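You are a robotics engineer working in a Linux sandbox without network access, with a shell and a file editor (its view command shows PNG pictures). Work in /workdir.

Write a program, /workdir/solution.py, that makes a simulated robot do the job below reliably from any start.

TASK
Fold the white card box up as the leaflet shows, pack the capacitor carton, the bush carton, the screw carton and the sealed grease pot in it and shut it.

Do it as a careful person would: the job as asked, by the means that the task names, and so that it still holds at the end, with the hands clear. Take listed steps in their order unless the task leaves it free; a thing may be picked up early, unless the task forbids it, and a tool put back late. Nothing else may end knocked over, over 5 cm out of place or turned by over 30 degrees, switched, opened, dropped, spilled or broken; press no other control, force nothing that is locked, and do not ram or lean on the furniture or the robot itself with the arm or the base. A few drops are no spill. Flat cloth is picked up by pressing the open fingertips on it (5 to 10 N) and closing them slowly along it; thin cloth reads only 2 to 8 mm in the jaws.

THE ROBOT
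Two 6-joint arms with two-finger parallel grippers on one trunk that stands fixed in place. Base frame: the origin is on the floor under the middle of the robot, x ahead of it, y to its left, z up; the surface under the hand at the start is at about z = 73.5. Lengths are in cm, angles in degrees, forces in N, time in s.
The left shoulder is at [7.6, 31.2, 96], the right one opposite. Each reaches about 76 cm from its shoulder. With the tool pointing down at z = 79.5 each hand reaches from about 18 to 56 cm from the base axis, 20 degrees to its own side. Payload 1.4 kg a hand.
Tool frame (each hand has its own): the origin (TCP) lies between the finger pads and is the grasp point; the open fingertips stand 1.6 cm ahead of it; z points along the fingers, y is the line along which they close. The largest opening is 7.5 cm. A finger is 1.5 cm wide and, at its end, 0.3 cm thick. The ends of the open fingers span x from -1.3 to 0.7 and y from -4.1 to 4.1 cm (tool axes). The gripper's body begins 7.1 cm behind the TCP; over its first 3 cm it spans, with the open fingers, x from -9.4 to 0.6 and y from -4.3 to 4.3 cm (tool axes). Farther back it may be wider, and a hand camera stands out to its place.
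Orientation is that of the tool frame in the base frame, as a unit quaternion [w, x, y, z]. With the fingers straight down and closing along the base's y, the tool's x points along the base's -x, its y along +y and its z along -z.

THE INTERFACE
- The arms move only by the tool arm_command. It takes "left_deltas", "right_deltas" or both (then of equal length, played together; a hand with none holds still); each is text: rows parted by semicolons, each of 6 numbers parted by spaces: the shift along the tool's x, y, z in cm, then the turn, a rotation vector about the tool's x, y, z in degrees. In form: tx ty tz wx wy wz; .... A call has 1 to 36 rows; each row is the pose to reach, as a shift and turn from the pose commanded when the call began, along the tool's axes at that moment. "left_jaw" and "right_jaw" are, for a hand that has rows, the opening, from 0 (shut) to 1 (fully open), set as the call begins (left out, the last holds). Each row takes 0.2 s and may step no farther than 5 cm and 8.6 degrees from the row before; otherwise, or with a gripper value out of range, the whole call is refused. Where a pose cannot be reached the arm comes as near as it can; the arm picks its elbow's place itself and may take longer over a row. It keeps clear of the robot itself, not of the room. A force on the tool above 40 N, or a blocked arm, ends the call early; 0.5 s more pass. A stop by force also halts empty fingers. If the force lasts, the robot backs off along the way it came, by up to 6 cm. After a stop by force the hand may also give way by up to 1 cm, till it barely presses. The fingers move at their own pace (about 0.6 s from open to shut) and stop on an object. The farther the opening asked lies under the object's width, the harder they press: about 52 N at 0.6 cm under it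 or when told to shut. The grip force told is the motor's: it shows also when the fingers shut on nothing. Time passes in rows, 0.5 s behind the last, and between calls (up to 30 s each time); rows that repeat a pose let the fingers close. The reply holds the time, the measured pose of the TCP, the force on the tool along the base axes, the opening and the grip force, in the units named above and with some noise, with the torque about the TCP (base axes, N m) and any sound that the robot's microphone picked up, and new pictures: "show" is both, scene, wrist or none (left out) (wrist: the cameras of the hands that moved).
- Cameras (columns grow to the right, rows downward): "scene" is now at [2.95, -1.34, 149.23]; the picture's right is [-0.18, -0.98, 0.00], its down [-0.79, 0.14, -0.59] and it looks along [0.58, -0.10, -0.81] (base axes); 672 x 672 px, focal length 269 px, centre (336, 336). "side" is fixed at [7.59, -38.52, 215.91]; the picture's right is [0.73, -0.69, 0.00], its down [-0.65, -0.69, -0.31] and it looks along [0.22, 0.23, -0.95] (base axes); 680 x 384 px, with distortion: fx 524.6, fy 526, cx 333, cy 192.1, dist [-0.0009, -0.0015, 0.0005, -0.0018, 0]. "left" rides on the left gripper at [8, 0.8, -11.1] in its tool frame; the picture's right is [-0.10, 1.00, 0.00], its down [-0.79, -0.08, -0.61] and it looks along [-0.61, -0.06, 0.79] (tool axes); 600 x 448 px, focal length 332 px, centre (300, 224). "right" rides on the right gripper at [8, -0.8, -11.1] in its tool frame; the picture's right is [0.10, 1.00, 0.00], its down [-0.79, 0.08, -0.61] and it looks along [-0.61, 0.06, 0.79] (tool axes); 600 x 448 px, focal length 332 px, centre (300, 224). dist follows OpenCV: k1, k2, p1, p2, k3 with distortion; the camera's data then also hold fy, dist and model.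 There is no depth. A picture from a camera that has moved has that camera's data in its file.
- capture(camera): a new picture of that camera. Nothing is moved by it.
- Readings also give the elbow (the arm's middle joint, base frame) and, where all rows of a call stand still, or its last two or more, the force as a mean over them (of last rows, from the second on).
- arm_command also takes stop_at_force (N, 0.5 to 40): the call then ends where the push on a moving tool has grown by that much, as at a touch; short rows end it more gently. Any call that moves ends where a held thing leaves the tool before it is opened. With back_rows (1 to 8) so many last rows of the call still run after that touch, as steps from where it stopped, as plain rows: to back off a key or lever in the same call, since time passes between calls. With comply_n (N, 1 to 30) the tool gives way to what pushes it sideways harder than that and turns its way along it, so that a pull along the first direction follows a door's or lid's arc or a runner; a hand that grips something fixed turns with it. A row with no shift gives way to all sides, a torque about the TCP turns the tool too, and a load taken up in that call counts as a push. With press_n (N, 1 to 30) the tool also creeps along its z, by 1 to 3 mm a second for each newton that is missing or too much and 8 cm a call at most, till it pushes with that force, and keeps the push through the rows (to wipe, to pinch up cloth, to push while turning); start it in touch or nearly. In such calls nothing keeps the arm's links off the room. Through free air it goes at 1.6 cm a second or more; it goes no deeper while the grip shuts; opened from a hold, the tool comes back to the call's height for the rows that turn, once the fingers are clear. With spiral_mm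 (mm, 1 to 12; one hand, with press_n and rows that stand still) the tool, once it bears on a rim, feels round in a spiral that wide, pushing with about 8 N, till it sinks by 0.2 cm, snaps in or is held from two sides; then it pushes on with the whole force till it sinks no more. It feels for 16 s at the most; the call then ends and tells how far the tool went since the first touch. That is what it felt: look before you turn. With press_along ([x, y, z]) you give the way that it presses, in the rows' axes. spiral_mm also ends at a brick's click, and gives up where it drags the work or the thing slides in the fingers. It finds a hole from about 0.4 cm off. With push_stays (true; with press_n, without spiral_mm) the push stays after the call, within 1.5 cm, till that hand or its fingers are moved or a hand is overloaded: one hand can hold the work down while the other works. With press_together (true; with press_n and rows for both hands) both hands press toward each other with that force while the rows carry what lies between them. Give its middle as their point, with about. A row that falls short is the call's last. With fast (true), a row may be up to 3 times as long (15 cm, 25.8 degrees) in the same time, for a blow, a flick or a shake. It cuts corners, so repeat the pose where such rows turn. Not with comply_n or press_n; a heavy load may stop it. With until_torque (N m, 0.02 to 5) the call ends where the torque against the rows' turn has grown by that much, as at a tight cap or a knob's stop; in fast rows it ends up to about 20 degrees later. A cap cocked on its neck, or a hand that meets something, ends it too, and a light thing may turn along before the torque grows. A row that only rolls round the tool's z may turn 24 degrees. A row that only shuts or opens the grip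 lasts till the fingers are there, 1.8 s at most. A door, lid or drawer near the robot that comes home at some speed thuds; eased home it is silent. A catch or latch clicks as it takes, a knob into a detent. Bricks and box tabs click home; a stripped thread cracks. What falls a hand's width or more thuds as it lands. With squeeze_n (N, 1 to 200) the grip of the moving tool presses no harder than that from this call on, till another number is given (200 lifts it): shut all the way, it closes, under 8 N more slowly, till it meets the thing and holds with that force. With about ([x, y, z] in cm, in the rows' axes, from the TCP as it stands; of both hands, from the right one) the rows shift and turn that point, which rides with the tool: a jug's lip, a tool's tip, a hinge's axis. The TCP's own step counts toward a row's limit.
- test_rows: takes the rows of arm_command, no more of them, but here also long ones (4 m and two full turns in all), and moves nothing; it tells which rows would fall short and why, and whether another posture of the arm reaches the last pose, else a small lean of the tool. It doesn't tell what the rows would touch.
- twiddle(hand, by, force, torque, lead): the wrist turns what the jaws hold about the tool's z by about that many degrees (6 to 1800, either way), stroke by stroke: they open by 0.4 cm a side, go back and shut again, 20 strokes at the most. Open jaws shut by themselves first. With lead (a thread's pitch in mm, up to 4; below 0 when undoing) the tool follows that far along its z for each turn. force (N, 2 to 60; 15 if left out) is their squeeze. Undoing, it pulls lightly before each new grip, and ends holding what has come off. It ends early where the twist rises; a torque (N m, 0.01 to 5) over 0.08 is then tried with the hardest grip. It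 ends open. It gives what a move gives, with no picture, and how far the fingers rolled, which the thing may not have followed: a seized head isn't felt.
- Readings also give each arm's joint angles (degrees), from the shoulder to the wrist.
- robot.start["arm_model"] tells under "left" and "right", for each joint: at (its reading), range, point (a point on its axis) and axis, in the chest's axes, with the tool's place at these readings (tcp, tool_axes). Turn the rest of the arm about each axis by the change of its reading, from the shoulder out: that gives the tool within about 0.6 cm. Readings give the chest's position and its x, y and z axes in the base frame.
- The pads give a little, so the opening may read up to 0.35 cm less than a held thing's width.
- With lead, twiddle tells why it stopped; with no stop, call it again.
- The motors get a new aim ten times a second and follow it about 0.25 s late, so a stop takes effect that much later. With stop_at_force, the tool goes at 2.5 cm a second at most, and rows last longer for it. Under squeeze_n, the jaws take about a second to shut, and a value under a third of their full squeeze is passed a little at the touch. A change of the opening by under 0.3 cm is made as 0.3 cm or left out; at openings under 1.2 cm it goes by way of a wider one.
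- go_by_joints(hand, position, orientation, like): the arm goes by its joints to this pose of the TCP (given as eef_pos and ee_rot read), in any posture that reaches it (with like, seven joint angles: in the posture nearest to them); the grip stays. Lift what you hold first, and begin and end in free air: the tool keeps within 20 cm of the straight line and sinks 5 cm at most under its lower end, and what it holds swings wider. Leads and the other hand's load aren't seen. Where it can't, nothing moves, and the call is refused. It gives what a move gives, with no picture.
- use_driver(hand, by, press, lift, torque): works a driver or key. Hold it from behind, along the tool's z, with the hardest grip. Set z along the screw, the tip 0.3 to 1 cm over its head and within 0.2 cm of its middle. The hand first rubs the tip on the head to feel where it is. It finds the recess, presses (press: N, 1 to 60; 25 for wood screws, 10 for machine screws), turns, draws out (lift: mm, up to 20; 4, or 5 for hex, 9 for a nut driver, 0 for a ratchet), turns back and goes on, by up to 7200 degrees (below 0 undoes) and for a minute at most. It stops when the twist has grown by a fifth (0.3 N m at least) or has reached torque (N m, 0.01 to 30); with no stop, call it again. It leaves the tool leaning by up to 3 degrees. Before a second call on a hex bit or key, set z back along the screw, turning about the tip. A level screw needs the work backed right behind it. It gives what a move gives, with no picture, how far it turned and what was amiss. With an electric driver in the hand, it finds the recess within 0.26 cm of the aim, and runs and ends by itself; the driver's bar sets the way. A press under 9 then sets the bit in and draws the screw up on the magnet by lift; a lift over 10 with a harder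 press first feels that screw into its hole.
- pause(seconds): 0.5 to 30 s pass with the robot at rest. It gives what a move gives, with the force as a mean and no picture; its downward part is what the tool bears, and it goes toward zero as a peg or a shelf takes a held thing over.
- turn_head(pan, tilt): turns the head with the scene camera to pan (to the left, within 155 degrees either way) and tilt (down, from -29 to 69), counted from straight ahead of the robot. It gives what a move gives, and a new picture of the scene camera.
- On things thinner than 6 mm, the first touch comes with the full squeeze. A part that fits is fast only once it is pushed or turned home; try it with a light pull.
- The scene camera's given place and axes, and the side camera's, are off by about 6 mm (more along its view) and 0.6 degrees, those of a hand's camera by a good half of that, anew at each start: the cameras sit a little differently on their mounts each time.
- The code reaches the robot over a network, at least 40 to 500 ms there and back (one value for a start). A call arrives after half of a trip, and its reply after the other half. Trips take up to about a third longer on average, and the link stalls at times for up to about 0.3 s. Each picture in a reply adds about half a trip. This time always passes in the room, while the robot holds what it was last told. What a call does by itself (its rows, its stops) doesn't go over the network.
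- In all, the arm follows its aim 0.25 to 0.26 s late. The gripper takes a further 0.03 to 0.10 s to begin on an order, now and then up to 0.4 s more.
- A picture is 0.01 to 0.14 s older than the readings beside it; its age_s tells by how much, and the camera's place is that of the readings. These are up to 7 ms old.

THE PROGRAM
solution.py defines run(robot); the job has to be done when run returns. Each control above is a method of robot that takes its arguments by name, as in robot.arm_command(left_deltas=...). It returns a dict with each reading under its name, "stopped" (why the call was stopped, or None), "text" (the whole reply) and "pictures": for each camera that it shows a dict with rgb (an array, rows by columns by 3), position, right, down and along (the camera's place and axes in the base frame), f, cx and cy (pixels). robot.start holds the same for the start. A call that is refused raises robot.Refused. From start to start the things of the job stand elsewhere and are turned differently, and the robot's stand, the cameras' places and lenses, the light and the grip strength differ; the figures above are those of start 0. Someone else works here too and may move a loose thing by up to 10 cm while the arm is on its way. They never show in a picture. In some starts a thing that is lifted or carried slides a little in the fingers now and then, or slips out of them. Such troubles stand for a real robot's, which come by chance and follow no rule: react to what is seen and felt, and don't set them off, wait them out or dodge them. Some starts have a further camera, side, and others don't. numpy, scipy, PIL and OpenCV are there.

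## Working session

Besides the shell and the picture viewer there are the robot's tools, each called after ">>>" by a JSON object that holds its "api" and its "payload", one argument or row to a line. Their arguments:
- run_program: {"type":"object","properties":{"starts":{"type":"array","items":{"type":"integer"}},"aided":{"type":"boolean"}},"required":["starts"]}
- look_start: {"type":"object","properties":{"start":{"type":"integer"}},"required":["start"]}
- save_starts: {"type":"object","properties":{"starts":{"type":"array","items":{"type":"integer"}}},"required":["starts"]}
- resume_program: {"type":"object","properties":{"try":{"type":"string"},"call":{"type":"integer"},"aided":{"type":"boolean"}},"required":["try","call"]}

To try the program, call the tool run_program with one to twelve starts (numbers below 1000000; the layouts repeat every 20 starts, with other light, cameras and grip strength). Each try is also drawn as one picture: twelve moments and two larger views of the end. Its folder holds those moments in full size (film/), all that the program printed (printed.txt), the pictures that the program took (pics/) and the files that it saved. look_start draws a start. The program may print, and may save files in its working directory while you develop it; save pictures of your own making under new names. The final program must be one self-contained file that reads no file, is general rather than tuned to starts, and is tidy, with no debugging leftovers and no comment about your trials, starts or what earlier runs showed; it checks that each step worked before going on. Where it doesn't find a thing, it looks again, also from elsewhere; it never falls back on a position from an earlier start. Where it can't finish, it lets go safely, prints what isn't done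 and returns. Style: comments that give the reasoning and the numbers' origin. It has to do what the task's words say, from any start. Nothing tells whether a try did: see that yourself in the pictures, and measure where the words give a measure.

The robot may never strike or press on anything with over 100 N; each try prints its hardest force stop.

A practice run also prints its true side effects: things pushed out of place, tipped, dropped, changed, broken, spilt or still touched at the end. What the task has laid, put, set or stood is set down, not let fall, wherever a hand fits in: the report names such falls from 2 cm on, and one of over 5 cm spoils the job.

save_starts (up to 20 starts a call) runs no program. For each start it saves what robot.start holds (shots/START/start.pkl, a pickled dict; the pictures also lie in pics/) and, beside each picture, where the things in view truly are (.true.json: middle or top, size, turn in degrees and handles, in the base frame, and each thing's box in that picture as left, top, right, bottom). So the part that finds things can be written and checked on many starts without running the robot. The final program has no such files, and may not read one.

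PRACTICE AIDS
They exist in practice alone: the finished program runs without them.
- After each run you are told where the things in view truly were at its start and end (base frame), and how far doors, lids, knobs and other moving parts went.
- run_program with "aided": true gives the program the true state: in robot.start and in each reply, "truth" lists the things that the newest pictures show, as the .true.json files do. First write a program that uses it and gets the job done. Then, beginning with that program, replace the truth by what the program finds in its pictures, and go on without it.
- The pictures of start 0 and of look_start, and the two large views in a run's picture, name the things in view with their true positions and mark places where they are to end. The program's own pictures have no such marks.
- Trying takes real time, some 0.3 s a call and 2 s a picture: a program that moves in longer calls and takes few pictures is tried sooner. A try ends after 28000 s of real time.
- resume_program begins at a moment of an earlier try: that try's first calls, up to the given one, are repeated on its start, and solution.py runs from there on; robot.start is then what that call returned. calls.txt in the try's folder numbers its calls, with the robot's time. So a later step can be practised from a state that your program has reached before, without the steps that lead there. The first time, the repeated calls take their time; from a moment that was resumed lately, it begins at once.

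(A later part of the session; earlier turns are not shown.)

```bash
cd /workdir && cat src/a_head.py src/b_kin.py src/c_model.py
```

```text
import numpy as np, cv2
from scipy.spatial.transform import Rotation
TABLE = 73.5
def V(*a):
    return np.array(a, float)
X, Y, Z = np.eye(3)
def unit(v):
    return v / np.linalg.norm(v)
def turn(vector):
    """Matrix of a rotation vector in degrees."""
    return cv2.Rodrigues(np.radians(V(*vector)))[0]
def rot(axis, degrees):
    return turn(unit(axis) * degrees)
def turn_between(A, B):
    """Rotation vector in degrees, in A's axes, that takes A to B."""
    return np.degrees(Rotation.from_matrix(A.T @ B).as_rotvec())
def frame(z, x):
    z = unit(z); x = unit(x - z * (x @ z))
    return np.column_stack([x, np.cross(z, x), z])
def cos(degrees):
    return np.cos(np.radians(degrees))
def sin(degrees):
    return np.sin(np.radians(degrees))
class Trouble(Exception):
    pass
HANDS = ('left', 'right')
SIDE = {'left': -1, 'right': 1}
TIP = V(.2, 0, 1.6)
WRIST = V(4.4, 0, 16.65) + TIP
# Sections through a finger, from the tip up: tool z, the flaring edge's x, thickness. The straight edge is at x = 0.7.
FINGER = [(1.6, -.4, .3), (-1.0, -3.4, .7), (-4.8, -9.4, 2.0), (-7.5, -9.4, 2.2)]
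LIMITS = np.array([[-148, 173], [-88, 118], [20, 175], [-88, 88], [2, 178], [-118, 118]], float)
STIFFNESS = V(300, 280, 250, 17, 17, 13)
def arm(hand, tip, R):
    """Joint angles, joint axes and a point on each axis for a pose of the fingertips; out of reach, the elbow is straight."""
    side = SIDE[hand]; base = V(6, -30 * side, 96)
    wrist = tip - R @ WRIST
    ahead = unit((wrist - base) * (1, 1, 0)); across = np.cross(Z, ahead)
    z = R[:, 2]; link = unit(z - across * (z @ across))
    shoulder, fourth = base + 2 * ahead, wrist - 7.4 * link
    a, b = (fourth - shoulder) @ ahead, (fourth - shoulder)[2]
    c = (a * a + b * b - 26.4 ** 2 - 25.23 ** 2) / (2 * 26.4 * 25.23)
    bend = np.degrees(np.arccos(np.clip(c, -1, 1)))
    q2 = np.degrees(np.arctan2(a, b) - np.arctan2(25.23 * sin(bend), 26.4 + 25.23 * c))
    q3 = bend + 13.77 - 100 * max(c - 1, 0)
    q4 = (np.degrees(np.arctan2(link @ ahead, link[2])) - q2 - q3 + 180) % 360 - 180
    q5 = 90 - side * np.degrees(np.arcsin(np.clip(z @ across, -1, 1)))
    fifth = np.cross(across, link)
    q6 = side * np.degrees(np.arctan2(np.cross(fifth, R[:, 0]) @ z, fifth @ R[:, 0]))
    q1 = side * np.degrees(np.arctan2(ahead[1], ahead[0]))
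    elbow = shoulder + 26.4 * (ahead * sin(q2) + Z * cos(q2))
    return (V(q1, q2, q3, q4, q5, q6), np.array([Z, across, across, across, fifth, z]),
            np.array([base, shoulder, elbow, fourth, wrist, wrist]))
def bent(chain, tip, R, degrees):
    """The pose after each joint of the chain has turned by so many degrees."""
    for axis, point, d in list(zip(chain[1], chain[2], degrees))[::-1]:
        Q = turn(axis * d)
        tip, R = point + Q @ (tip - point), Q @ R
    return tip, R
def torques(chain, force, at):
    return (chain[1] * np.cross((at - chain[2]) / 100, force)).sum(1)
def margin(hand, tip, R):
    """Degrees to the nearest joint limit; the wrist also has to stay clear of the robot's mounting plate (x < 15)."""
    chain = arm(hand, tip, R)
    return min((chain[0] - LIMITS[:, 0]).min(), (LIMITS[:, 1] - chain[0]).min(), (chain[2][5][0] - 24) * 4)
def rolled(hand, tip, z, roll):
    """Tool axes with z as given and the last joint at about roll."""
    R = frame(z, (V(6, -30 * SIDE[hand], 0) - tip) * (1, 1, 0))
    for _ in range(4):
        R = rot(z, (roll - arm(hand, tip, R)[0][5]) * SIDE[hand]) @ R
    return R
def eased(hand, tip, R):
    """The same axes, leant toward or away from the arm's base no more than it takes to bring them within reach."""
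    across = np.cross(Z, (tip - V(6, -30 * SIDE[hand], 0)) * (1, 1, 0))
    return max((rot(across, lean) @ R for lean in sorted(range(-40, 41, 4), key=abs)), key=lambda Q: min(margin(hand, tip, Q), 6))
T = 0.28
def mirrored(half):
    return half + [(-x, y) for x, y in half[::-1]]
def build_panels():
    P = {}
    def add(name, parent, pivot, axis, outline):
        pts = np.array(outline, float)
        if np.sum(pts[:, 0] * np.roll(pts[:, 1], -1) - pts[:, 1] * np.roll(pts[:, 0], -1)) < 0:
            pts = pts[::-1]
        P[name] = dict(parent=parent, pivot=V(*pivot, T / 2), axis=V(*axis, 0), outline=pts)
    add('floor', None, (0, 0), (1, 0), mirrored([(9.15, -8.65), (9.15, 8.65)]))
    add('front', 'floor', (0, -8.65), (-1, 0), mirrored([(9.15, -13.97), (9.15, -8.65)]))
    add('top', 'front', (0, -13.97), (-1, 0), mirrored([(8.8, -14.64), (8.8, -13.97)]))
    add('inner', 'top', (0, -14.64), (-1, 0), mirrored([(3.3, -19.83), (3.5, -20.13), (6.5, -20.13), (6.7, -19.83), (8.8, -19.83), (8.8, -14.64)]))
    add('back', 'floor', (0, 8.65), (1, 0), mirrored([(9.15, 8.65), (9.15, 13.9)]))
    add('lid', 'back', (0, 13.9), (1, 0), mirrored([(8.75, 13.9), (8.75, 30.35)]))
    add('flap', 'lid', (0, 30.35), (1, 0), mirrored([(8.25, 30.35), (7.1, 34.8)]))
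    for s, n in ((1, 'near'), (-1, 'far')):
        m = lambda pts: [(s * x, y) for x, y in pts]
        add(n, 'floor', (9.15 * s, 0), (0, -s), m([(9.15, -8.33), (14.5, -8.33), (14.5, 8.33), (9.15, 8.33)]))
        for e, k in ((-1, ' front'), (1, ' back')):
            add(n + k, n, (11.9 * s, 8.33 * e), (e, 0), m([(x, y * e) for x, y in [(9.45, 8.33), (14.3, 8.33), (14.3, 12.35), (13.3, 14.35), (9.45, 14.35)]]))
        add(n + ' wing', 'lid', (8.75 * s, 22), (0, -s), m([(8.75, 14.6), (9.5, 14.6), (11.2, 16.0), (12.25, 17.6), (13.25, 19.4), (13.25, 27.9), (8.75, 29.7)]))
    return P
PANELS = build_panels()
def panel_poses(angles):
    """The wall top is too narrow to be seen by itself, so the angle given for the inner wall is that of both creases together."""
    out = {}; angles = dict(angles, inner=angles['inner'] - angles['top'])
    for n, p in PANELS.items():
        if p['parent'] is None:
            out[n] = (np.eye(3), np.zeros(3)); continue
        R0, t0 = out[p['parent']]; R = rot(p['axis'], angles[n])
        out[n] = (R0 @ R, t0 + R0 @ (p['pivot'] - R @ p['pivot']))
    return out
```

```bash
cd /workdir && cat src/d_vis.py
```

```text
NAMES = list(PANELS)
SLOTS = [np.array([(a, -8.2), (a, -7.72), (b, -7.72), (b, -8.2)]) for a, b in ((-6.7, -3.3), (3.3, 6.7))]
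def panel_map():
    img = np.full((600, 320), -1, np.int16)
    for i, n in enumerate(NAMES):
        cv2.fillPoly(img, [np.round((PANELS[n]['outline'] + (16, 22)) * 160).astype(np.int32)], i, shift=4)
    return img
PANEL_MAP = panel_map()
def panel_at(xy):
    ij = np.round((np.clip(xy, -99, 99) + (16, 22)) * 10).astype(int)
    return PANEL_MAP[np.clip(ij[..., 1], 0, 599), np.clip(ij[..., 0], 0, 319)]
def cut_edges():
    rows = []
    for i, o in [(i, PANELS[n]['outline']) for i, n in enumerate(NAMES)] + [(0, s) for s in SLOTS]:
        for a, b in zip(o, np.roll(o, -1, 0)):
            length = np.linalg.norm(b - a); d = (b - a) / length
            for t in np.arange(.25, length - .2, .35):
                if panel_at(a + d * t + .16 * V(d[1], -d[0])) < 0 or any(o is s for s in SLOTS):
                    rows.append((i, *(a + d * t), *d))
    rows = np.array(rows)
    return rows[:, 0].astype(int), rows[:, 1:3], rows[:, 3:5]
EDGE_PANEL, EDGE_XY, EDGE_DIR = cut_edges()
def stacked(angles):
    P = panel_poses(angles)
    return np.array([P[n][0] for n in NAMES]), np.array([P[n][1] for n in NAMES])
def first_hit(eye, dirs, Rs, ts):
    """first panel along each ray (box frame), or -1"""
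    e = np.einsum('pji,pj->pi', Rs, eye - ts); d = np.einsum('pji,nj->pni', Rs, dirs)
    t = (np.where(e[:, 2] > T / 2, T, 0.0) - e[:, 2])[:, None] / np.where(abs(d[..., 2]) < 1e-6, 1e-6, d[..., 2])
    hit = (t > 0) & (panel_at(e[:, None, :2] + t[..., None] * d[..., :2]) == np.arange(len(Rs))[:, None])
    return np.where(hit.any(0), np.where(hit, t, np.inf).argmin(0), -1)
class Picture:
    def __init__(s, pic):
        s.rgb, s.f, s.c = pic['rgb'], pic['f'], V(pic['cx'] - .5, pic['cy'] - .5)
        s.pos = V(*pic['position'])
        s.axes = Rotation.from_matrix(np.column_stack([pic['right'], pic['down'], pic['along']])).as_matrix()
        im = s.rgb.astype('f') + 4
        s.blue = cv2.GaussianBlur(im[..., 2], (0, 0), .7)
        im = cv2.GaussianBlur(im, (0, 0), 1.0)
        s.warm = np.log(im[..., 0] / im[..., 2])
        s.white = np.percentile(s.blue, 90)
        s.warm -= np.median(s.warm[s.blue >= s.white])
        s.free = np.ones(s.blue.shape, np.uint8)
    def hide(s, corners):
        """Leaves out the part of the picture that a solid with these corners (camera axes) covers, with 9 pixels to spare."""
        hull = cv2.convexHull(np.round(s.pixels(corners)).astype(np.int32))
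        cv2.fillPoly(s.free, [hull], 0); cv2.polylines(s.free, [hull], True, 0, 18)
    def is_free(s, u):
        return cv2.remap(s.free, *np.moveaxis(np.atleast_2d(u).reshape(len(u), -1, 2).astype('f'), -1, 0), cv2.INTER_NEAREST).reshape(u.shape[:-1]) > 0
    def pixels(s, Q):
        return Q[..., :2] / np.maximum(Q[..., 2:], .5) * s.f + s.c
def edge_view(pos, axes, angles, sel=slice(None), side=None):
    """the cut edges' points in the camera's axes, on the face that the camera (box frame) sees"""
    Rs, ts = stacked(angles); k = EDGE_PANEL[sel]
    if side is None: side = np.where(np.einsum('pj,pj->p', Rs[:, :, 2], pos - ts) > T / 2, T, 0.0)[k]
    return (np.einsum('nij,nj->ni', Rs[k], np.c_[EDGE_XY[sel], side]) + ts[k] - pos) @ axes, side, Rs, ts
def find_edges(pic, pos, axes, angles, reach):
    """for each edge point that should show: its pixel, its normal and up to three steps from white to dark along it"""
    Q, side, Rs, ts = edge_view(pos, axes, angles); k = EDGE_PANEL; u = pic.pixels(Q)
    shift = lambda d: pic.pixels(Q + np.einsum('nij,nj->ni', Rs[k], d) @ axes) - u
    t = shift(np.c_[.05 * EDGE_DIR, 0 * k]); spacing = np.linalg.norm(t, axis=1) * 7 + 1e-9
    n = t[:, ::-1] * (7, -7) / spacing[:, None]
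    n *= np.sign((shift(np.c_[.05 * EDGE_DIR[:, ::-1] * (1, -1), 0 * k]) * n).sum(1))[:, None]
    band = (shift(np.c_[0 * k, 0 * k, T - 2 * side]) * n).sum(1)
    hits = lambda d: first_hit(pos, np.c_[(u + d * n - pic.c) / pic.f, np.ones(len(u))] @ axes.T, Rs, ts)
    beyond = hits(2)
    sel = np.flatnonzero((Q[:, 2] > 3) & pic.is_free(u + 3 * n) & pic.is_free(u - 3 * n) & (hits(-2.5) == k)
                         & ((beyond < 0) | (band > 1.8)))
    if len(sel) == 0: return None
    u, n = u[sel], n[sel]
    d = np.arange(-reach - 4, reach + 8.1, .5); G = (u[:, None] + n[:, None] * d[:, None]).astype('f')
    L, C = (cv2.remap(I, G[..., 0], G[..., 1], cv2.INTER_LINEAR, borderValue=np.nan) for I in (pic.blue, pic.warm))
    at = lambda A, px: A[:, 8 + int(2 * px):len(d) - 16 + int(2 * px)]
    a, b, c = (np.nan_to_num(at(L, px - 1) - at(L, px + 1)) for px in (-.5, 0, .5))
    inside = at(L, -3)
    ok = (b >= a) & (b > c) & (b > .1 * inside) & (inside > .25 * pic.white) & (at(C, -4) < .25) & at(pic.is_free(G), 0) \
        & ((at(C, 2) - at(C, -4) > .08) | (at(L, 2) < .6 * inside))
    rank = np.argsort(np.where(ok, -b / np.nan_to_num(inside, nan=1) / (1 + (d[8:-16] / reach) ** 2), 1), 1)[:, :3]
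    step = np.where(ok, d[8:-16] + .25 * (a - c) / np.minimum(a - 2 * b + c, -1e-6), 1e4)
    return sel, side[sel], u, n, np.take_along_axis(step, rank, 1), np.minimum(spacing[sel] / 4, 1)
def fit(pic, scene, count, reaches=(40, 12, 4)):
    """scene(x) gives the camera's place and axes in the box frame and the folds, for count unknowns x of unit spread"""
    x = np.zeros(count); rng = np.random.default_rng(0)
    for reach in reaches:
        found = find_edges(pic, *scene(x), reach)
        if found is None: return x, np.eye(count), {name: (0, 0) for name in NAMES}
        sel, side, u, n, steps, weight = found
        J = np.array([((pic.pixels(edge_view(*scene(x + e), sel, side)[0]) - u) * n).sum(1) * 100 for e in np.eye(count) * .01]).T
        tries = 60 if reach > 20 else 12 if reach > 5 else 1
        D = rng.normal(size=(tries, count)) * min(1, reach / 40); D[0] = 0
        for scale in np.geomspace(max(reach / 4, 1), max(reach / 20, .8), 10):
            e = steps - (D @ J.T)[..., None]
            e = np.take_along_axis(e, abs(e).argmin(2)[..., None], 2)[..., 0]
            w = .25 * weight / (1 + (e / scale) ** 2) ** 2 / scale ** 2
            H = np.einsum('tn,ni,nj->tij', w, J, J, optimize=True) + np.eye(count)
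            score = (.125 * weight / (1 + (e / scale) ** 2)).sum(1) * 2 - ((x + D) ** 2).sum(1) / 2
            D += np.linalg.solve(H, ((w * e) @ J - x - D)[..., None])[..., 0]
        best = score.argmax(); x = x + D[best]
    good = abs(e[best]) < 1.5; k = EDGE_PANEL[sel]
    return x, np.linalg.inv(H[best]), {name: (int((good & (k == i)).sum()), int((k == i).sum())) for i, name in enumerate(NAMES)}
def find_tip(pic, guess):
    """the topmost point of a dark finger against white card"""
    u0, v0 = np.round(guess).astype(int)
    g = cv2.resize(pic.rgb[v0 - 26:v0 + 26, u0 - 26:u0 + 26, 0].astype('f'), None, fx=4, fy=4, interpolation=cv2.INTER_CUBIC)
    dark, light = np.percentile(g[-24:], 8), np.percentile(g, 80)
    if light < dark + 30: return None
    n, lab, st, _ = cv2.connectedComponentsWithStats((g < min(dark + .4 * (light - dark), 2 * dark + 10)).astype(np.uint8))
    best = [i for i in range(1, n) if st[i, 1] > 4 and st[i, 1] + st[i, 3] == len(g) and st[i, 4] > 600]
    if len(best) != 1: return None
    m = lab == best[0]; top = np.argmax(m.sum(1) >= 8); cols = np.flatnonzero(m[top + 5])
    if len(cols) > 40: return None
    return V(u0 - 26 + (cols.mean() + .5) / 4 - .5, v0 - 26 + top / 4 - .5)
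```

```bash
cd /workdir && cat src/e_cell.py
```

```text
HINGES = NAMES[1:]
BOX, FOLDS = slice(0, 3), slice(3, 3 + len(HINGES))
JOINTS = {h: slice(FOLDS.stop + 9 * i, FOLDS.stop + 9 * i + 6) for i, h in enumerate(HANDS)}
MOUNT = {h: slice(JOINTS[h].stop, JOINTS[h].stop + 3) for h in HANDS}
OPEN = 7.5
CORNER = V(.7, 0, 1.3) - TIP
class Pose:
    """Where the point between the fingertips is to be (box frame), and the force with which the hand is to push at a point."""
    def __init__(s, tip, R, push=V(0, 0, 0), at=None):
        s.tip, s.R, s.push, s.at = tip, R, push, tip if at is None else at
class Cell:
    def __init__(s, robot):
        s.robot, s.last = robot, robot.start
        s.aim = {h: s.reading(h) for h in HANDS}
        s.x = np.zeros(MOUNT['right'].stop)
        spread = np.full(len(s.x), .05)
        for h in HANDS:
            spread[JOINTS[h]], spread[MOUNT[h]] = (.7, .7, 1, 2, 2, 2.5), .35
        s.P = np.diag(spread ** 2)
        s.shift = {h: np.zeros(3) for h in HANDS}
        s.seen = {}
    def call(s, name, **arguments):
        reply = getattr(s.robot, name)(**arguments)
        if 'left_eef_pos' in reply:
            s.last = reply
        return reply
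    def reading(s, hand):
        w, x, y, z = s.last[hand + '_ee_rot']
        R = Rotation.from_quat([x, y, z, w]).as_matrix()
        return V(*s.last[hand + '_eef_pos']) + R @ TIP, R
    def box(s, x=None):
        x = s.x if x is None else x
        return V(x[0], x[1], TABLE), rot(Z, x[2])
    def fold(s, name):
        return s.x[FOLDS][HINGES.index(name)]
    def spread(s, name):
        return np.sqrt(np.diag(s.P)[FOLDS][HINGES.index(name)])
    def expect(s, name, angle, spread):
        i = FOLDS.start + HINGES.index(name)
        s.x[i], s.P[i], s.P[:, i] = angle, 0, 0
        s.P[i, i] = spread ** 2
    def loosen(s, cm, degrees):
        s.P[BOX, BOX] += np.diag(V(cm, cm, degrees) ** 2)
    def pose(s, hand):
        """The hand's true pose in the box frame."""
        tip, R = s.reading(hand); o, B = s.box()
        tip, R = bent(arm(hand, tip, R), tip, R, s.x[JOINTS[hand]])
        return Pose(B.T @ (tip - o), B.T @ R)
    def gap(s, hand):
        return s.last[hand + '_opening']
    def force(s, hand):
        return s.box()[1].T @ V(*s.last[hand + '_ft_force'])
    def world(s, pose):
        o, B = s.box()
        return o + B @ pose.tip, B @ pose.R
    def command(s, hand, pose):
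        """What the readings have to be asked for, so that the hand stands at the pose and pushes as it says."""
        o, B = s.box(); tip, R = s.world(pose)
        chain = arm(hand, tip, R)
        give = np.degrees(torques(chain, B @ pose.push, o + B @ pose.at) / STIFFNESS)
        return bent(chain, tip, R, give - s.x[JOINTS[hand]])
    def margin(s, hand, pose):
        return min(margin(hand, *s.world(pose)), margin(hand, *s.command(hand, pose)))
    def drive(s, hand, targets, step=3.0, swing=7.0, gap=None, **options):
        """Straight moves through targets given as readings. Tells whether the hand went all the way."""
        rows = []; tip, R = s.aim[hand]
        for to_tip, to_R in targets:
            w = turn_between(R, to_R)
            n = int(max(np.linalg.norm(to_tip - tip) / step, np.linalg.norm(w) / swing)) + 1
            rows += [(tip + (to_tip - tip) * i / n, R @ turn(w * i / n)) for i in range(1, n + 1)]
            tip, R = to_tip, to_R
        if gap is not None:
            options[hand + '_jaw'] = float(np.clip(gap / OPEN, 0, 1))
        for first in range(0, len(rows), 36):
            tip, R = s.aim[hand]; part = rows[first:first + 36]
            options[hand + '_deltas'] = '; '.join(
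                ' '.join('%.3f' % v for v in (*(R.T @ (t - Q @ TIP - tip) + TIP), *turn_between(R, Q))) for t, Q in part)
            reply = s.call('arm_command', **options)
            s.aim[hand] = part[-1]
            if reply['stopped'] or 'out of reach' in reply['text']:
                if reply['stopped'] or np.linalg.norm(s.reading(hand)[0] - s.aim[hand][0]) > 4:
                    s.aim[hand] = s.reading(hand)
                return False
        return True
    def move(s, hand, *poses, **options):
        return s.drive(hand, [s.command(hand, p) for p in poses], **options)
    def follow(s, hand, pose, push, gap=None, rows=2, **options):
        """One step against a springy load. The wrist gives by about 1 cm for 2.5 N, so the hand's lag tells the push for the next step."""
        s.move(hand, *[Pose(pose.tip, pose.R, push)] * rows, gap=gap, step=1, **options)
        return np.clip(push + 2 * (pose.tip - s.pose(hand).tip), -14, 14)
    def travel(s, hand, pose, height=14, **options):
        """Up, across with the last joint kept within its range, and down."""
        (t0, R0), (t1, R1) = s.aim[hand], s.command(hand, pose)
        a, b = (V(t[0], t[1], max(t[2], TABLE + height)) for t in (t0, t1))
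        roll0, roll1 = (arm(hand, t, R)[0][5] for t, R in (s.reading(hand), (t1, R1)))
        way = [(a, R0)]
        steps = int(max(np.linalg.norm(b - a) / 10, abs(roll1 - roll0) / 30)) + 1
        for f in np.arange(1, steps) / steps:
            t = a + (b - a) * f
            way.append((t, rolled(hand, t, unit(R0[:, 2] * (1 - f) + R1[:, 2] * f), roll0 + (roll1 - roll0) * f)))
        done = s.drive(hand, [(t, eased(hand, t, R)) for t, R in way + [(b, R1)]] + [(t1, R1)], **options)
        s.settle(hand)
        return done
    def picture(s, camera):
        return Picture(s.call('capture', camera=camera)['pictures'][camera])
    def settle(s, hand):
        """In free air the arm rests within 2 mm of its aim, so more than that is what a stop has left over."""
        (t0, R0), (t1, R1) = s.aim[hand], s.reading(hand)
        if np.linalg.norm(t1 - t0) > .3 or np.linalg.norm(turn_between(R0, R1)) > .9:
            s.aim[hand] = t1, R1
    def hide_fingers(s, hand, pic):
        tip, R = s.reading(hand); lens, axes = R.T @ (pic.pos - tip) + s.shift[hand], R.T @ pic.axes
        solids = [[(x, side * (s.gap(hand) / 2 + y), z) for z, flare, thick in pair for x in (flare, .7) for y in (0, thick)]
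                  for side in (-1, 1) for pair in zip(FINGER, FINGER[1:])]
        for solid in solids + [[(x, y, z) for x in (-9.4, .7) for y in (-6, 6) for z in (-6.8, -12)]]:
            pic.hide((np.array(solid) - TIP - lens) @ axes)
    def match(s, hand, pic, pressing=False):
        """Fits the card's edges in a picture of the hand's camera, starting from the present estimate."""
        tip, R = s.reading(hand); chain = arm(hand, tip, R)
        lens, axes = R.T @ (pic.pos - tip) + s.shift[hand], R.T @ pic.axes
        L = np.linalg.cholesky(s.P + 1e-9 * np.eye(len(s.x)))
        play = V(.3, 1, 1, 1.5, 1.5, 1) if pressing else V(.15, .15, .2, .3, .3, .3)
        def scene(z):
            x = s.x + L @ z[6:]; o, B = s.box(x)
            t, Q = bent(chain, tip, R, x[JOINTS[hand]] + play * z[:6])
            return B.T @ (t + Q @ lens - o), B.T @ Q @ turn(x[MOUNT[hand]]) @ axes, dict(zip(HINGES, x[FOLDS]))
        z, C, seen = fit(pic, scene, 6 + len(s.x))
        good = sum(g for g, _ in seen.values())
        return dict(x=s.x + L @ z[6:], P=L @ C[6:, 6:] @ L.T, seen=seen, good=good, view=scene(z))
    def look(s, hand, fold=None, guesses=(), pic=None):
        """Updates the estimate from a picture. Where a fold isn't as expected, the guesses for it are tried too."""
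        s.settle(hand)
        pic = pic or s.picture(hand)
        s.hide_fingers(hand, pic)
        best = s.match(hand, pic)
        sure = lambda m: m['good'] >= 30 and (fold is None or m['seen'][fold][0] >= max(8, .45 * m['seen'][fold][1]))
        if not sure(best):
            kept = s.x.copy(), s.P.copy()
            for guess in guesses:
                s.expect(fold, guess, 10)
                best = max(best, s.match(hand, pic), key=lambda m: m['good'] + 1000 if sure(m) else 0)
            s.x, s.P = kept
        s.seen = best['seen']; s.debug(pic, best['view'])
        if best['good'] >= 30:
            s.x, s.P = best['x'], best['P']
        return sure(best) and (fold is None or s.spread(fold) < 3.5)
    def upright(s, hand, tip, lean=V(0, 0, 0), roll=0):
        """The pose at a point with the last joint at roll, leaning so many degrees toward a level direction if it can."""
        o, B = s.box(); at = o + B @ tip
        return Pose(tip, B.T @ eased(hand, at, rolled(hand, at, B @ turn(np.cross(Z, lean)) @ -Z, roll)))
    def measure(s, hand, fold, expected, guesses=range(0, 101, 20)):
        """Measures a fold after work on it: from where the hand is and, if that isn't clear, from two more places."""
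        s.expect(fold, expected, 10); s.loosen(.5, 1.5)
        for roll in (None, 0, 50):
            if roll is not None:
                R, t = panel_poses(dict(zip(HINGES, s.x[FOLDS])))[fold]
                middle = R @ V(*PANELS[fold]['outline'].mean(0), 0) + t
                s.travel(hand, s.upright(hand, middle * (.8, 1, 0) + Z * 10, roll=roll), height=10, gap=OPEN)
                s.expect(fold, s.fold(fold), 10)
            if s.look(hand, fold, guesses):
                return True
        return False
    def debug(s, *a):
        pass
    def find_fingers(s, hand, pic):
        """Corrects the camera's place on the hand by where it sees the open fingertips."""
        tip, R = s.reading(hand); lens, axes = R.T @ (pic.pos - tip), R.T @ pic.axes
        corners = [CORNER + Y * side * (s.gap(hand) / 2 + .08) for side in (-1, 1)]
        pixels = [find_tip(pic, pic.pixels((c - lens) @ axes)) for c in corners]
        if any(p is None for p in pixels):
            return False
        rays = [unit(axes @ V(*((p - pic.c) / pic.f), 1)) for p in pixels]
        across = [np.eye(3) - np.outer(r, r) for r in rays]
        shift = np.linalg.solve(sum(across) + .005 * np.eye(3), sum(A @ (c - lens) for A, c in zip(across, corners)))
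        if np.linalg.norm(shift) > 1.5:
            return False
        s.shift[hand] = shift
        return True
```

```bash
cd /workdir && cat src/g_pinch.py src/h_ears.py src/i_front.py
```

```text
# crease point, direction in which the panel lies, panel length
CREASES = {'far': (V(-9.15, 0, T), -X, 5.35), 'near': (V(9.15, 0, T), X, 5.35),
           'far wing': (V(-8.75, 23.5, T), -X, 4.5), 'near wing': (V(8.75, 23.5, T), X, 4.5),
           'flap': (V(0, 30.35, T), Y, 4.45), 'inner': (V(1.5, -14.4, T), -Y, 5.43)}
LEAN, PRESS = 36, 22
def spring_back(peak):
    return max(0, .6 * (peak - 15))
class Pinch:
    def __init__(s, cell, hand, name):
        s.cell, s.hand, s.name = cell, hand, name
        s.crease, s.out, s.length = CREASES[name]
        s.axis = np.cross(s.out, Z)
        s.inside, s.sink = 2, 0
        options = []
        for side in (1, -1):
            for slant in range(-20, 31, 5):
                s.R = frame(-Z - side * np.tan(np.radians(slant)) * s.axis, side * s.axis)
                room = min(cell.margin(hand, s.pose(lean, gap, PRESS)) for lean, gap in ((0, OPEN), (LEAN, 6), (LEAN, 2)))
                options.append((min(room, 20) - .3 * abs(slant - 10), side, slant, s.R))
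        best = max(options, key=lambda o: o[0]); s.R = best[3]
    def pose(s, lean, gap, press=0, height=0):
        at = s.crease - s.out * (s.inside + .3) + Z * (height - s.sink * press / PRESS); Q = rot(s.axis, lean)
        return Pose(at + Q @ s.out * (gap / 2 + .3), Q @ s.R, -press * (Z + .25 * s.out), at)
    def tilt(s, pose):
        y = pose.R[:, 1]
        return np.degrees(np.arcsin(y[2] * np.sign(y @ s.out)))
    def move(s, *poses, **options):
        return s.cell.move(s.hand, *poses, **options)
    def share(s):
        """0 with all of the load on the inner finger, 1 with all on the outer one"""
        c, h = s.cell, s.hand
        torque = c.box()[1].T @ V(*c.last[h + '_wrist_torque']) @ s.axis
        return .5 + 100 * torque / max(c.force(h)[2], 8) / c.gap(h)
    def press(s, lean, gap):
        s.sink = 0
        s.move(*[s.pose(lean, gap, 0, 1.5)] * 2, gap=gap)
        s.move(s.pose(lean, gap, 5), s.pose(lean, gap, PRESS), step=.6)
        for _ in range(4):
            error = 27 - s.cell.force(s.hand)[2]
            if abs(error) < 3:
                break
            s.sink += np.clip(error * .03, -.4, .4)
            s.move(s.pose(lean, gap, PRESS))
        s.say('down a=%.1f sink %.2f' % (s.inside, s.sink))
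    def release(s, lean, peak):
        gaps = np.linspace(s.cell.gap(s.hand), OPEN, 4)
        way = [s.pose(lean, g, 8) for g in gaps] + [s.pose(lean, OPEN, 0, 3.5), s.pose(0, OPEN, 0, 7)]
        if not 25 < spring_back(peak) < 60:
            way.append(Pose(s.crease - 8 * s.out + 7 * Z, s.R))
        s.move(*way, gap=OPEN)
    def first_stroke(s, squeeze, lean=LEAN):
        c, h = s.cell, s.hand
        s.inside = 1.0; gap = min(s.inside + s.length + .7, OPEN); level = 0
        s.press(level, gap)
        for _ in range(5):
            if s.share() > .35:
                break
            level -= .9
            s.move(s.pose(level, gap, PRESS))
        s.say('level %.1f' % level)
        s.inside -= .4; gap -= .7
        s.move(*[s.pose(level, gap, PRESS)] * 4, gap=gap - 1.3, squeeze_n=squeeze); s.say('shut')
        gap = c.gap(h)
        s.move(s.pose(level + lean / 2, gap - .1, PRESS), s.pose(level + lean + 2, gap - .4, PRESS), swing=5); s.say('lean')
        s.release(lean, lean)
        return lean
    def path(s, angle, rise):
        """lean and gap with the panel at that angle and its edge so far up the outer finger"""
        if angle >= 90 + LEAN:
            return LEAN, (s.inside * sin(angle) + T / 2 * (1 + cos(angle))) / sin(angle - LEAN)
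        d = V(s.inside + s.length * cos(angle) + T / 2 * sin(angle), s.length * sin(angle) - T / 2 * (1 + cos(angle)))
        reach = np.linalg.norm(d)
        return np.degrees(np.arctan2(d[1], d[0]) - np.arcsin(min(1, rise / reach))), np.sqrt(max(reach ** 2 - rise ** 2, 0))
    def stroke(s, goal):
        c, h, L = s.cell, s.hand, s.length
        start = c.fold(s.name)
        s.inside = min(OPEN - (.8 if start < 50 else 1.1) - L * cos(start), L + .5)
        rise = min(L * sin(start) - T, L - s.inside * sin(LEAN))
        end = start
        while end < goal and s.path(end + 2, rise)[0] < LEAN + 1.5 and (end < 130 or s.inside > L - 1):
            end += 2
        lean, gap = s.path(start, rise)
        s.press(0, OPEN)
        s.move(*[s.pose(lean, gap, PRESS)] * 3, gap=gap - .5, squeeze_n=15); s.say('shut rise %.1f' % rise)
        angles = np.r_[np.linspace(start, min(end, 126), int((min(end, 126) - start) / 25) + 2), np.arange(end, 128, -8)[::-1]]
        for a, b in zip(angles, angles[1:]):
            way = [s.path(t, rise) for t in np.linspace(a, b, 4)[1:]]
            lean, gap = way[-1]
            done = s.move(*[s.pose(l, g, PRESS) for l, g in way], gap=gap - (.5 if b < 110 else .3), squeeze_n=15 if b < 110 else 25); s.say('to %d: %.0f %.1f' % (b, lean, gap))
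            if not done:
                end = b
                break
        s.release(lean, end)
        return end
    def say(s, t, v=None):
        c, h = s.cell, s.hand
        def d(p):
            y = p.R[:, 1] * np.sign(p.R[:, 1] @ s.out); q = p.tip - y * c.gap(h) / 2 - s.crease
            return '%.1f z%.1f th%.0f' % (-q @ s.out, q[2], s.tilt(p))
        f = c.force(h)
        if v: print(c.n, t, c.state())
        elif VERBOSE: print(c.n, t, '|', d(c.pose(h)), '| F %.0f %.0f sh %.1f' % (f @ s.out, f[2], s.share()), 'g', c.gap(h), round(c.last[h + '_gripper_force']))
def pinch_up(cell, hand, name, enough, goal=174):
    pinch = Pinch(cell, hand, name)
    squeeze = 20
    for stroke in range(9):
        angle = cell.fold(name)
        if angle >= enough:
            return
        cell.travel(hand, pinch.pose(0, OPEN, 0, 7), height=7, gap=OPEN)
        if stroke == 0:
            cell.loosen(.3, 1); cell.look(hand)
        if angle < 7:
            peak = pinch.first_stroke(squeeze); squeeze = min(squeeze + 4, 28)
        else:
            peak = pinch.stroke(goal)
        expected = max(angle, spring_back(peak))
        if name == 'inner':
            expected = max(angle, expected - 6); cell.expect('top', expected / 2, 8); cell.expect('front', 0, 1)
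        cell.measure(hand, name, expected)
    raise Trouble('the %s panel does not stay up' % name)
def pin(cell, hand, pose, force=22):
    """Holds the card down on the table with the shut fingers."""
    at = lambda height, push: Pose(pose.tip + Z * height, pose.R, -Z * push)
    cell.travel(hand, at(2.5, 0), gap=0)
    cell.move(hand, at(0, 4), at(0, force - 5), step=.6)
    sink = 0
    for _ in range(4):
        error = force - cell.force(hand)[2]
        if abs(error) < 4:
            break
        sink += np.clip(error * .03, -.4, .4)
        cell.move(hand, at(-sink, force - 5))
    print(cell.n, 'pin', hand, cell.force(hand), 'sink %.2f' % sink, cell.pose(hand).tip)
def unpin(cell, hand, pose):
    cell.move(hand, Pose(pose.tip, pose.R, -Z * 4), Pose(pose.tip + Z * 2, pose.R), step=.8)
def fold_ear(cell, hand, wall, end):
    name = wall + ' ' + end
    out, along = CREASES[wall][1], (-Y if end == 'front' else Y)
    gap, slant = 6, (.36 if end == 'front' else 0)
    R = frame(-Z + slant * along, -along)
    def pose(finger, angle, radius, height, hinge=9.4):
        tip = out * (hinge - radius * sin(angle) - finger * gap / 2) + along * (8.33 + radius * cos(angle) + slant * max(3.5 - height, 0)) + Z * height
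        o, B = cell.box()
        return Pose(tip, B.T @ eased(hand, o + B @ tip, B @ R))
    cell.travel(hand, pose(1, -38, 5.4, 7.5), height=8, gap=gap, squeeze_n=15)
    cell.loosen(.2, .5); cell.look(hand)
    if cell.fold(name) < 45:
        cell.move(hand, pose(1, -38, 5.4, 1.1), *[pose(1, a, 4.6 - a / 200, 1.1) for a in range(0, 106, 15)], step=1.5)
        cell.move(hand, pose(1, 60, 4.6, 2), pose(1, 40, 4.8, 7.5))
    last = pose(-1, 135, 4, 2.6, 9.15)
    cell.move(hand, pose(-1, 18, 4.6, 7.5, 9.7), *[pose(-1, a, 4.2, 2.6, 9.7) for a in range(18, 110, 18)], last, step=2)
    cell.move(hand, *[last] * 5, gap=1.1)
    print(cell.n, 'clamp', cell.force(hand), cell.gap(hand), cell.state(name))
    cell.move(hand, *[last] * 4, pose(-1, 135, 4, 5.5, 9.15), pose(-1, 100, 3, 8, 9.15), gap=gap)
    cell.expect(wall, cell.fold(wall), 4); cell.expect(name, 85, 8)
def fold_ears(cell):
    pins = [(Pose(V(2, -7.2, T), frame(-Z + .5 * Y, X)), [('near', 'back'), ('far', 'back')]),
            (Pose(V(-6.5, -17.8, T), frame(-Z + .5 * Y, X)), [('near', 'front')]),
            (Pose(V(6.5, -17.8, T), frame(-Z + .3 * Y - .1 * X, -Y)), [('far', 'front')])]
    for pose, ears in pins:
        cell.travel('right', cell.upright('right', V(0, 14, 10)), height=10)
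        pin(cell, 'left', pose)
        for wall, end in ears:
            fold_ear(cell, 'right', wall, end)
        cell.travel('right', cell.upright('right', V(0, 14, 10)), height=10)
        unpin(cell, 'left', pose)
    cell.travel('left', cell.upright('left', V(5, -38, 16)))
    for wall in ('near', 'far'):
        for end in ('back', 'front'):
            cell.measure('right', wall + ' ' + end, 85)
def strip(front, top, inner, along=5.19):
    """The point so far down the inner wall, on its outer face, with the three folds at these angles."""
    point = V(0, -8.65, T / 2)
    for length, angle in ((5.32, front), (.67, front + top), (along, front + top + inner)):
        point = point + length * V(0, -cos(angle), sin(angle))
    return point - T / 2 * V(0, sin(angle), cos(angle))
def leaning(lead, lean, gap=0):
    """The leading finger's tip at a point, the hand leaning outward."""
    return Pose(lead + X - V(0, cos(lean), sin(lean)) * gap / 2, rot(X, lean) @ frame(-Z - .5 * X, X))
def say(cell, t, hand='left'):
    cell.picture(hand); p = cell.pose(hand); y = p.R[:, 1] * np.sign(p.R[1, 1])
    print(cell.n, t, 'lead', (p.tip + y * cell.gap(hand) / 2)[1:], 'trail', (p.tip - y * cell.gap(hand) / 2)[1:], cell.force(hand).round(), round(cell.last['left_gripper_force']),
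          ' '.join('%s %.0f' % (short(n), cell.true[n]) for n in ('front', 'top', 'inner', 'near', 'far', 'near front', 'far front')))
    cell.keep()
def raise_front(cell):
    hand = 'left'
    def holding(front, slope, along=2.2):
        return leaning(strip(front, 3, slope - front - 3, along) + T / 2 * V(0, sin(slope), cos(slope)), 90 - slope)
    cell.travel(hand, holding(0, cell.fold('inner'), 8), gap=2.4, squeeze_n=30)
    cell.loosen(.2, .5); cell.look(hand); say(cell, 'hover')
    hook = cell.fold('inner')
    cell.move(hand, holding(0, hook, 6.5), holding(0, hook), step=1.5)
    cell.move(hand, *[holding(0, hook)] * 5, gap=0); say(cell, 'grasp')
    push = V(0, 0, 3)
    for front in (12, 24, 36, 48, 58, 66, 73, 73):
        pose = holding(front, min(hook + front, 88))
        push = cell.follow(hand, pose, push)
        if front in (24, 48, 73): say(cell, '%d %s %.0f' % (front, push.round(), cell.margin(hand, pose)))
    cell.move(hand, holding(58, 88), *[holding(36, 85)] * 3, step=1); say(cell, 'back')
    cell.move(hand, *[holding(36, 85)] * 3, holding(36, 85, 8), gap=3); cell.settle(hand); say(cell, 'let go')
def roll_front(cell):
    hand = 'left'
    def straddle(front, top, inner, lean):
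        lead = strip(front, top, inner, 4)
        return lead, lean, ((lead[1] + 8.65) * sin(front) + (lead[2] - T / 2) * cos(front) + T / 2) / sin(front + lean)
    cell.move(hand, leaning(V(0, -18, 11), 30, 5.5), *[leaning(V(0, -17, 7), 40, 5.5)] * 2, gap=5.5, squeeze_n=25); say(cell, 'open')
    push = V(0, 1, 0)
    for state in ((36, 4, 52), (48, 6, 62), (58, 9, 74), (64, 12, 86)):
        push = cell.follow(hand, leaning(strip(*state, 4), 40, 5.5), push); say(cell, '%s %s' % (state, push.round()))
    for state in ((69, 14, 94, 32), (74, 17, 102, 26), (78, 23, 110, 19), (83, 35, 118, 10), (87, 50, 120, 3)):
        lead, lean, gap = straddle(*state)
        push = cell.follow(hand, leaning(lead, lean, gap), push, gap, 3); say(cell, '%s gap %.1f %s' % (state, gap, push.round()))
    last = leaning(V(0, -8.3, 2), 0)
    for _ in range(2):
        push = cell.follow(hand, last, push, 0, 3, squeeze_n=35); say(cell, 'shut')
    push = cell.follow(hand, leaning(V(0, -8.3, 1), 0), push); say(cell, 'down')
    cell.move(hand, *[last] * 3, gap=3); say(cell, 'open')
```

```bash
cd /workdir && cat src/z_dev.py exp/cal.py exp/p4.py exp/p5.py exp/p3.py r.sh b.sh log.sh; ls runs/052_start5 runs/052_start5/film | head -120; sed -n 195,225p runs/052_start5/calls.txt | cut -c1-220
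```

```text
import pickle, builtins, os
np.set_printoptions(precision=2, suppress=True, linewidth=200)
_log = open('log.txt', 'w')
def print(*a): builtins.print(*a, file=_log, flush=True)
TRUE = {'left side': 'far', 'right side': 'near', 'left front ear': 'far front', 'left back ear': 'far back', 'right front ear': 'near front', 'right back ear': 'near back',
        'front wall': 'front', 'wall top': 'top', 'inner wall': 'inner', 'back wall': 'back', 'lid': 'lid', 'left lid wing': 'far wing', 'right lid wing': 'near wing'}
short = lambda n: ''.join(w[0] for w in n.split()) if ' ' in n else n
_Cell = Cell
class Cell(_Cell):
    def __init__(s, robot):
        _Cell.__init__(s, robot); s.n = 0; s.true = {}; s.tbox = None; s.things = {}; s.note(robot.start); s.rec = []
    def note(s, o):
        t = o.get('truth')
        if isinstance(t, dict): t = t.get('things', t)
        for x in t or []:
            n = x['name'].replace('white card box', '').strip(); s.things[n] = x
            if n == '': s.tbox = V(*x['centre'][:2], x['yaw'])
            if 'now' in x: s.true[TRUE.get(n, 'flap' if 'flap' in n else n)] = x['now']
        if 'inner' in [TRUE.get(x['name'].replace('white card box', '').strip()) for x in t or []]: s.true['inner'] += s.true.get('top', 0)
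    def call(s, name, **a):
        o = _Cell.call(s, name, **a); s.n += 1; s.note(o)
        extra = [l[:150] for l in o['text'].split('\n') if any(k in l for k in ('reach', 'sound', 'heard', 'click', 'thud'))]
        if extra or o.get('stopped'): print('   !', s.n, (o.get('stopped') or '')[:90], extra)
        if 'passed its limit' in (o.get('stopped') or '') and 'stop_at_force' not in a:
            s.stops = getattr(s, 'stops', 0) + 1
            if s.stops > getattr(s, 'allow', 1): raise SystemExit
        return o
    def debug(s, pic, scene):
        im = pic.rgb.copy(); im[..., 2][pic.free == 0] = 110; f = find_edges(pic, *scene, 4)
        if f is not None:
            for p, e in zip(f[2], abs(f[4]).min(1)): cv2.circle(im, tuple(int(v) for v in np.round(p)), 1, (0, 255, 0) if e < 1.5 else (255, 0, 0), -1)
        cv2.putText(im, str(s.n), (5, 440), 0, .8, (0, 255, 255), 2)
        cv2.imwrite('v%03d.jpg' % s.n, im[..., ::-1])
    def look(s, hand, fold=None, guesses=(), pic=None):
        pic = pic or s.picture(hand)
        pickle.dump(dict(hand=hand, fold=fold, guesses=guesses, x=s.x, P=s.P, shift=s.shift, true=s.true, tbox=s.tbox, last={k: v for k, v in s.last.items() if k not in ('pictures', 'truth')},
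                         pic=dict(rgb=cv2.imencode('.png', pic.rgb)[1], f=pic.f, cx=pic.c[0] + .5, cy=pic.c[1] + .5, position=pic.pos, right=pic.axes[:, 0], down=pic.axes[:, 1], along=pic.axes[:, 2])), open('s%03d.pkl' % s.n, 'wb'))
        p = _Cell.look(s, hand, fold, guesses, pic); s.keep()
        return p
    def measure(s, hand, fold, *a, **k):
        n = s.n; ok = _Cell.measure(s, hand, fold, *a, **k)
        print(s.n, fold, 'ok' if ok else 'UNSURE', '+%d' % (s.n - n), s.seen[fold], '%.1f' % s.spread(fold), s.state(fold))
        return ok
    def keep(s):
        pickle.dump((s.x, s.P, s.shift, s.aim), open('k%03d.pkl' % s.n, 'wb'))
    def load(s):
        s.x, s.P, s.shift, s.aim = pickle.loads(KEPT); s.n = RESUME
    def state(s, only=None):
        out = ['%s %.0f/%s' % (short(n), s.fold(n), '%.0f' % s.true[n] if n in s.true else '?') for n in HINGES if n == only or abs(s.fold(n) - s.true.get(n, s.fold(n))) > 3 or not only and abs(s.fold(n)) > 1.5]
        e = s.x[BOX] - s.tbox if s.tbox is not None else s.x[BOX].copy(); e[2] = (e[2] + 180) % 360 - 180
        return '[%s] boxerr %.1f %.1f %.1f m%d' % (' '.join(out), *e, sum(g for g, _ in s.seen.values()))
    def from_truth(s):
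        s.x[BOX] = s.tbox; s.loosen(.1, .3)
        for n, a in s.true.items():
            if n in HINGES: s.expect(n, a, 1 if abs(a) > 1 else .05)
VERBOSE = False
def calibrate(c, h, at=V(5, 2, 10)):
    c.travel(h, c.upright(h, at), gap=OPEN); pic = c.picture(h); ok = c.find_fingers(h, pic); c.look(h, pic=pic)
    print(c.n, 'cal', h, ok, c.shift[h], c.x[JOINTS[h]], c.state())
def run(robot):
    c = Cell(robot); c.load()
    for w in ('near', 'far'):
        for e in (' front', ' back'): c.expect(w + e, -5, 6)
    c.expect('inner', 22, 2)
    c.travel('right', c.upright('right', V(0, 25, 12)))
    calibrate(c, 'left', V(3, -6, 10))
    fold_ears(c); print(c.state())
    pinch_up(c, 'right', 'inner', 45, 138)
    c.travel('right', c.upright('right', V(0, 4, 10))); c.loosen(.3, 1); c.look('right')
    pin(c, 'right', Pose(V(3.3, 1.5, T), frame(-Z - .42 * Y, X))); c.keep()
    raise_front(c)
    roll_front(c)
def run(robot):
    c = Cell(robot)
    h = unit(V(.45, -.89, 0)); L = frame(h * sin(45) - Z * cos(45), -h); lt = V(33, 13, 91)
    c.drive('left', [(lt + 6 * Z, L), (lt, L)], gap=OPEN)
    pic = c.picture('left'); t = pic.pos + 32 * h; t[2] = 78
    print(t, pic.pos)
    for k, x in enumerate((np.cross(h, Z), h)):
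        R = frame(-Z, x)
        print(k, margin('right', t, R))
        if margin('right', t, R) < 0: continue
        q = Rotation.from_matrix(R).as_quat()
        try: c.call('go_by_joints', hand='right', position=list(t + 1 * Z - R @ TIP), orientation=[q[3], *q[:3]])
        except Exception as e: print(e); continue
        p = c.picture('left'); tt, R = c.reading('right')
        u, v = np.meshgrid(np.arange(-20, 3, .05), np.arange(-11, 11, .05))
        loc = np.stack([v * 0 + .2, v, u], -1) if k % 2 else np.stack([v, v * 0 + np.sign(-h @ R[:, 1]) * 3.9, u], -1)
        px = p.pixels((tt + (loc - TIP) @ R.T - p.pos) @ p.axes).astype('f')
        im = cv2.remap(p.rgb, px[..., 0], px[..., 1], cv2.INTER_CUBIC); im = (255 * (im / 255) ** .55).astype('uint8')
        for z in range(-20, 3, 2):
            for w in range(-10, 11, 2): cv2.circle(im, (int((z + 20) * 20), int((w + 11) * 20)), 1 + (z == 0 or w == 0), (255, 0, 0), -1)
        cv2.imwrite('f%d.png' % k, im[..., ::-1])
def run(robot):
    c = Cell(robot); c.from_truth()
    calibrate(c, 'right')
    lift_inner_wall(c)
    pinch_up(c, 'right', 'far', 68, 138)
    pinch_up(c, 'right', 'near', 68, 138)
    c.travel('right', c.upright('right', V(0, 25, 12)))
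    calibrate(c, 'left', V(3, -6, 10))
    fold_ears(c)
    pin(c, 'right', Pose(V(0, 4, T), frame(-Z - .5 * Y, X))); c.keep()
    roll_front(c)
#!/bin/bash
# r.sh <run prefix> <call> files... : build a solution that resumes with the estimate kept at that call
cd /workdir; D=$(ls -d runs/$1*); N=$2; shift; shift
python3 - <<P
import pickle
open('tmp/kept.py','w').write('KEPT = %r\nRESUME = $N\n' % open('$D/k%03d.pkl' % $N,'rb').read())
P
./b.sh tmp/kept.py "$@"
#!/bin/bash
cd /workdir; cat src/[a-y]_*.py src/z_dev.py "$@" > solution.py; python3 -m py_compile solution.py; cat src/[a-y]_*.py > lib2.py
#!/bin/bash
D=$(/workdir/last.sh $1); sed -E 's/ [a-z]+=-?0\b//g' $D/log.txt | cut -c1-${W:-190}
runs/052_start5:
calls.txt
film
film.png
k178.pkl
k183.pkl
k190.pkl
k202.pkl
k215.pkl
k224.pkl
k226.pkl
k228.pkl
k229.pkl
k231.pkl
k233.pkl
k234.pkl
k236.pkl
k238.pkl
k239.pkl
k241.pkl
k243.pkl
k245.pkl
k252.pkl
k254.pkl
k256.pkl
k265.pkl
k267.pkl
k269.pkl
k278.pkl
k280.pkl
k282.pkl
k291.pkl
k293.pkl
k295.pkl
k304.pkl
k306.pkl
k308.pkl
k318.pkl
k320.pkl
k322.pkl
k324.pkl
k327.pkl
k329.pkl
k330.pkl
k333.pkl
k336.pkl
k339.pkl
k343.pkl
k345.pkl
k347.pkl
k349.pkl
k351.pkl
k353.pkl
k355.pkl
k357.pkl
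k359.pkl
k361.pkl
k363.pkl
k365.pkl
k367.pkl
k369.pkl
k371.pkl
k373.pkl
k375.pkl
k377.pkl
log.txt
pics
printed.txt
s178.pkl
s183.pkl
s190.pkl
s202.pkl
s215.pkl
s224.pkl
s226.pkl
s228.pkl
s229.pkl
s231.pkl
s233.pkl
s234.pkl
s236.pkl
s238.pkl
s239.pkl
s241.pkl
s243.pkl
s245.pkl
s252.pkl
s254.pkl
s256.pkl
s265.pkl
s267.pkl
s269.pkl
s278.pkl
s280.pkl
s282.pkl
s291.pkl
s293.pkl
s295.pkl
s304.pkl
s306.pkl
s308.pkl
s318.pkl
s320.pkl
s322.pkl
s324.pkl
s329.pkl
solution.py
v178.jpg
v183.jpg
v190.jpg
v202.jpg
v215.jpg
v224.jpg
v226.jpg
v228.jpg
v229.jpg
v231.jpg
v233.jpg
v234.jpg
v236.jpg
195 306.7 s arm_command
196 310.1 s arm_command
197 312.5 s arm_command
198 313.7 s arm_command
199 317.1 s arm_command
200 319.9 s arm_command
201 324.3 s arm_command
202 324.4 s capture
203 328.2 s arm_command
204 329.6 s arm_command
205 332.8 s arm_command
206 337.9 s arm_command
207 340.5 s arm_command
208 344.9 s arm_command
209 347.1 s arm_command
210 348.3 s arm_command
211 353.7 s arm_command
212 356.1 s arm_command
213 356.9 s arm_command
214 361.3 s arm_command
215 361.4 s capture
216 365.2 s arm_command
217 366.6 s arm_command
218 369.9 s arm_command
219 374.6 s arm_command
220 377.0 s arm_command
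221 381.4 s arm_command
222 383.2 s arm_command
223 386.6 s arm_command
224 386.7 s capture
225 389.3 s arm_command
```

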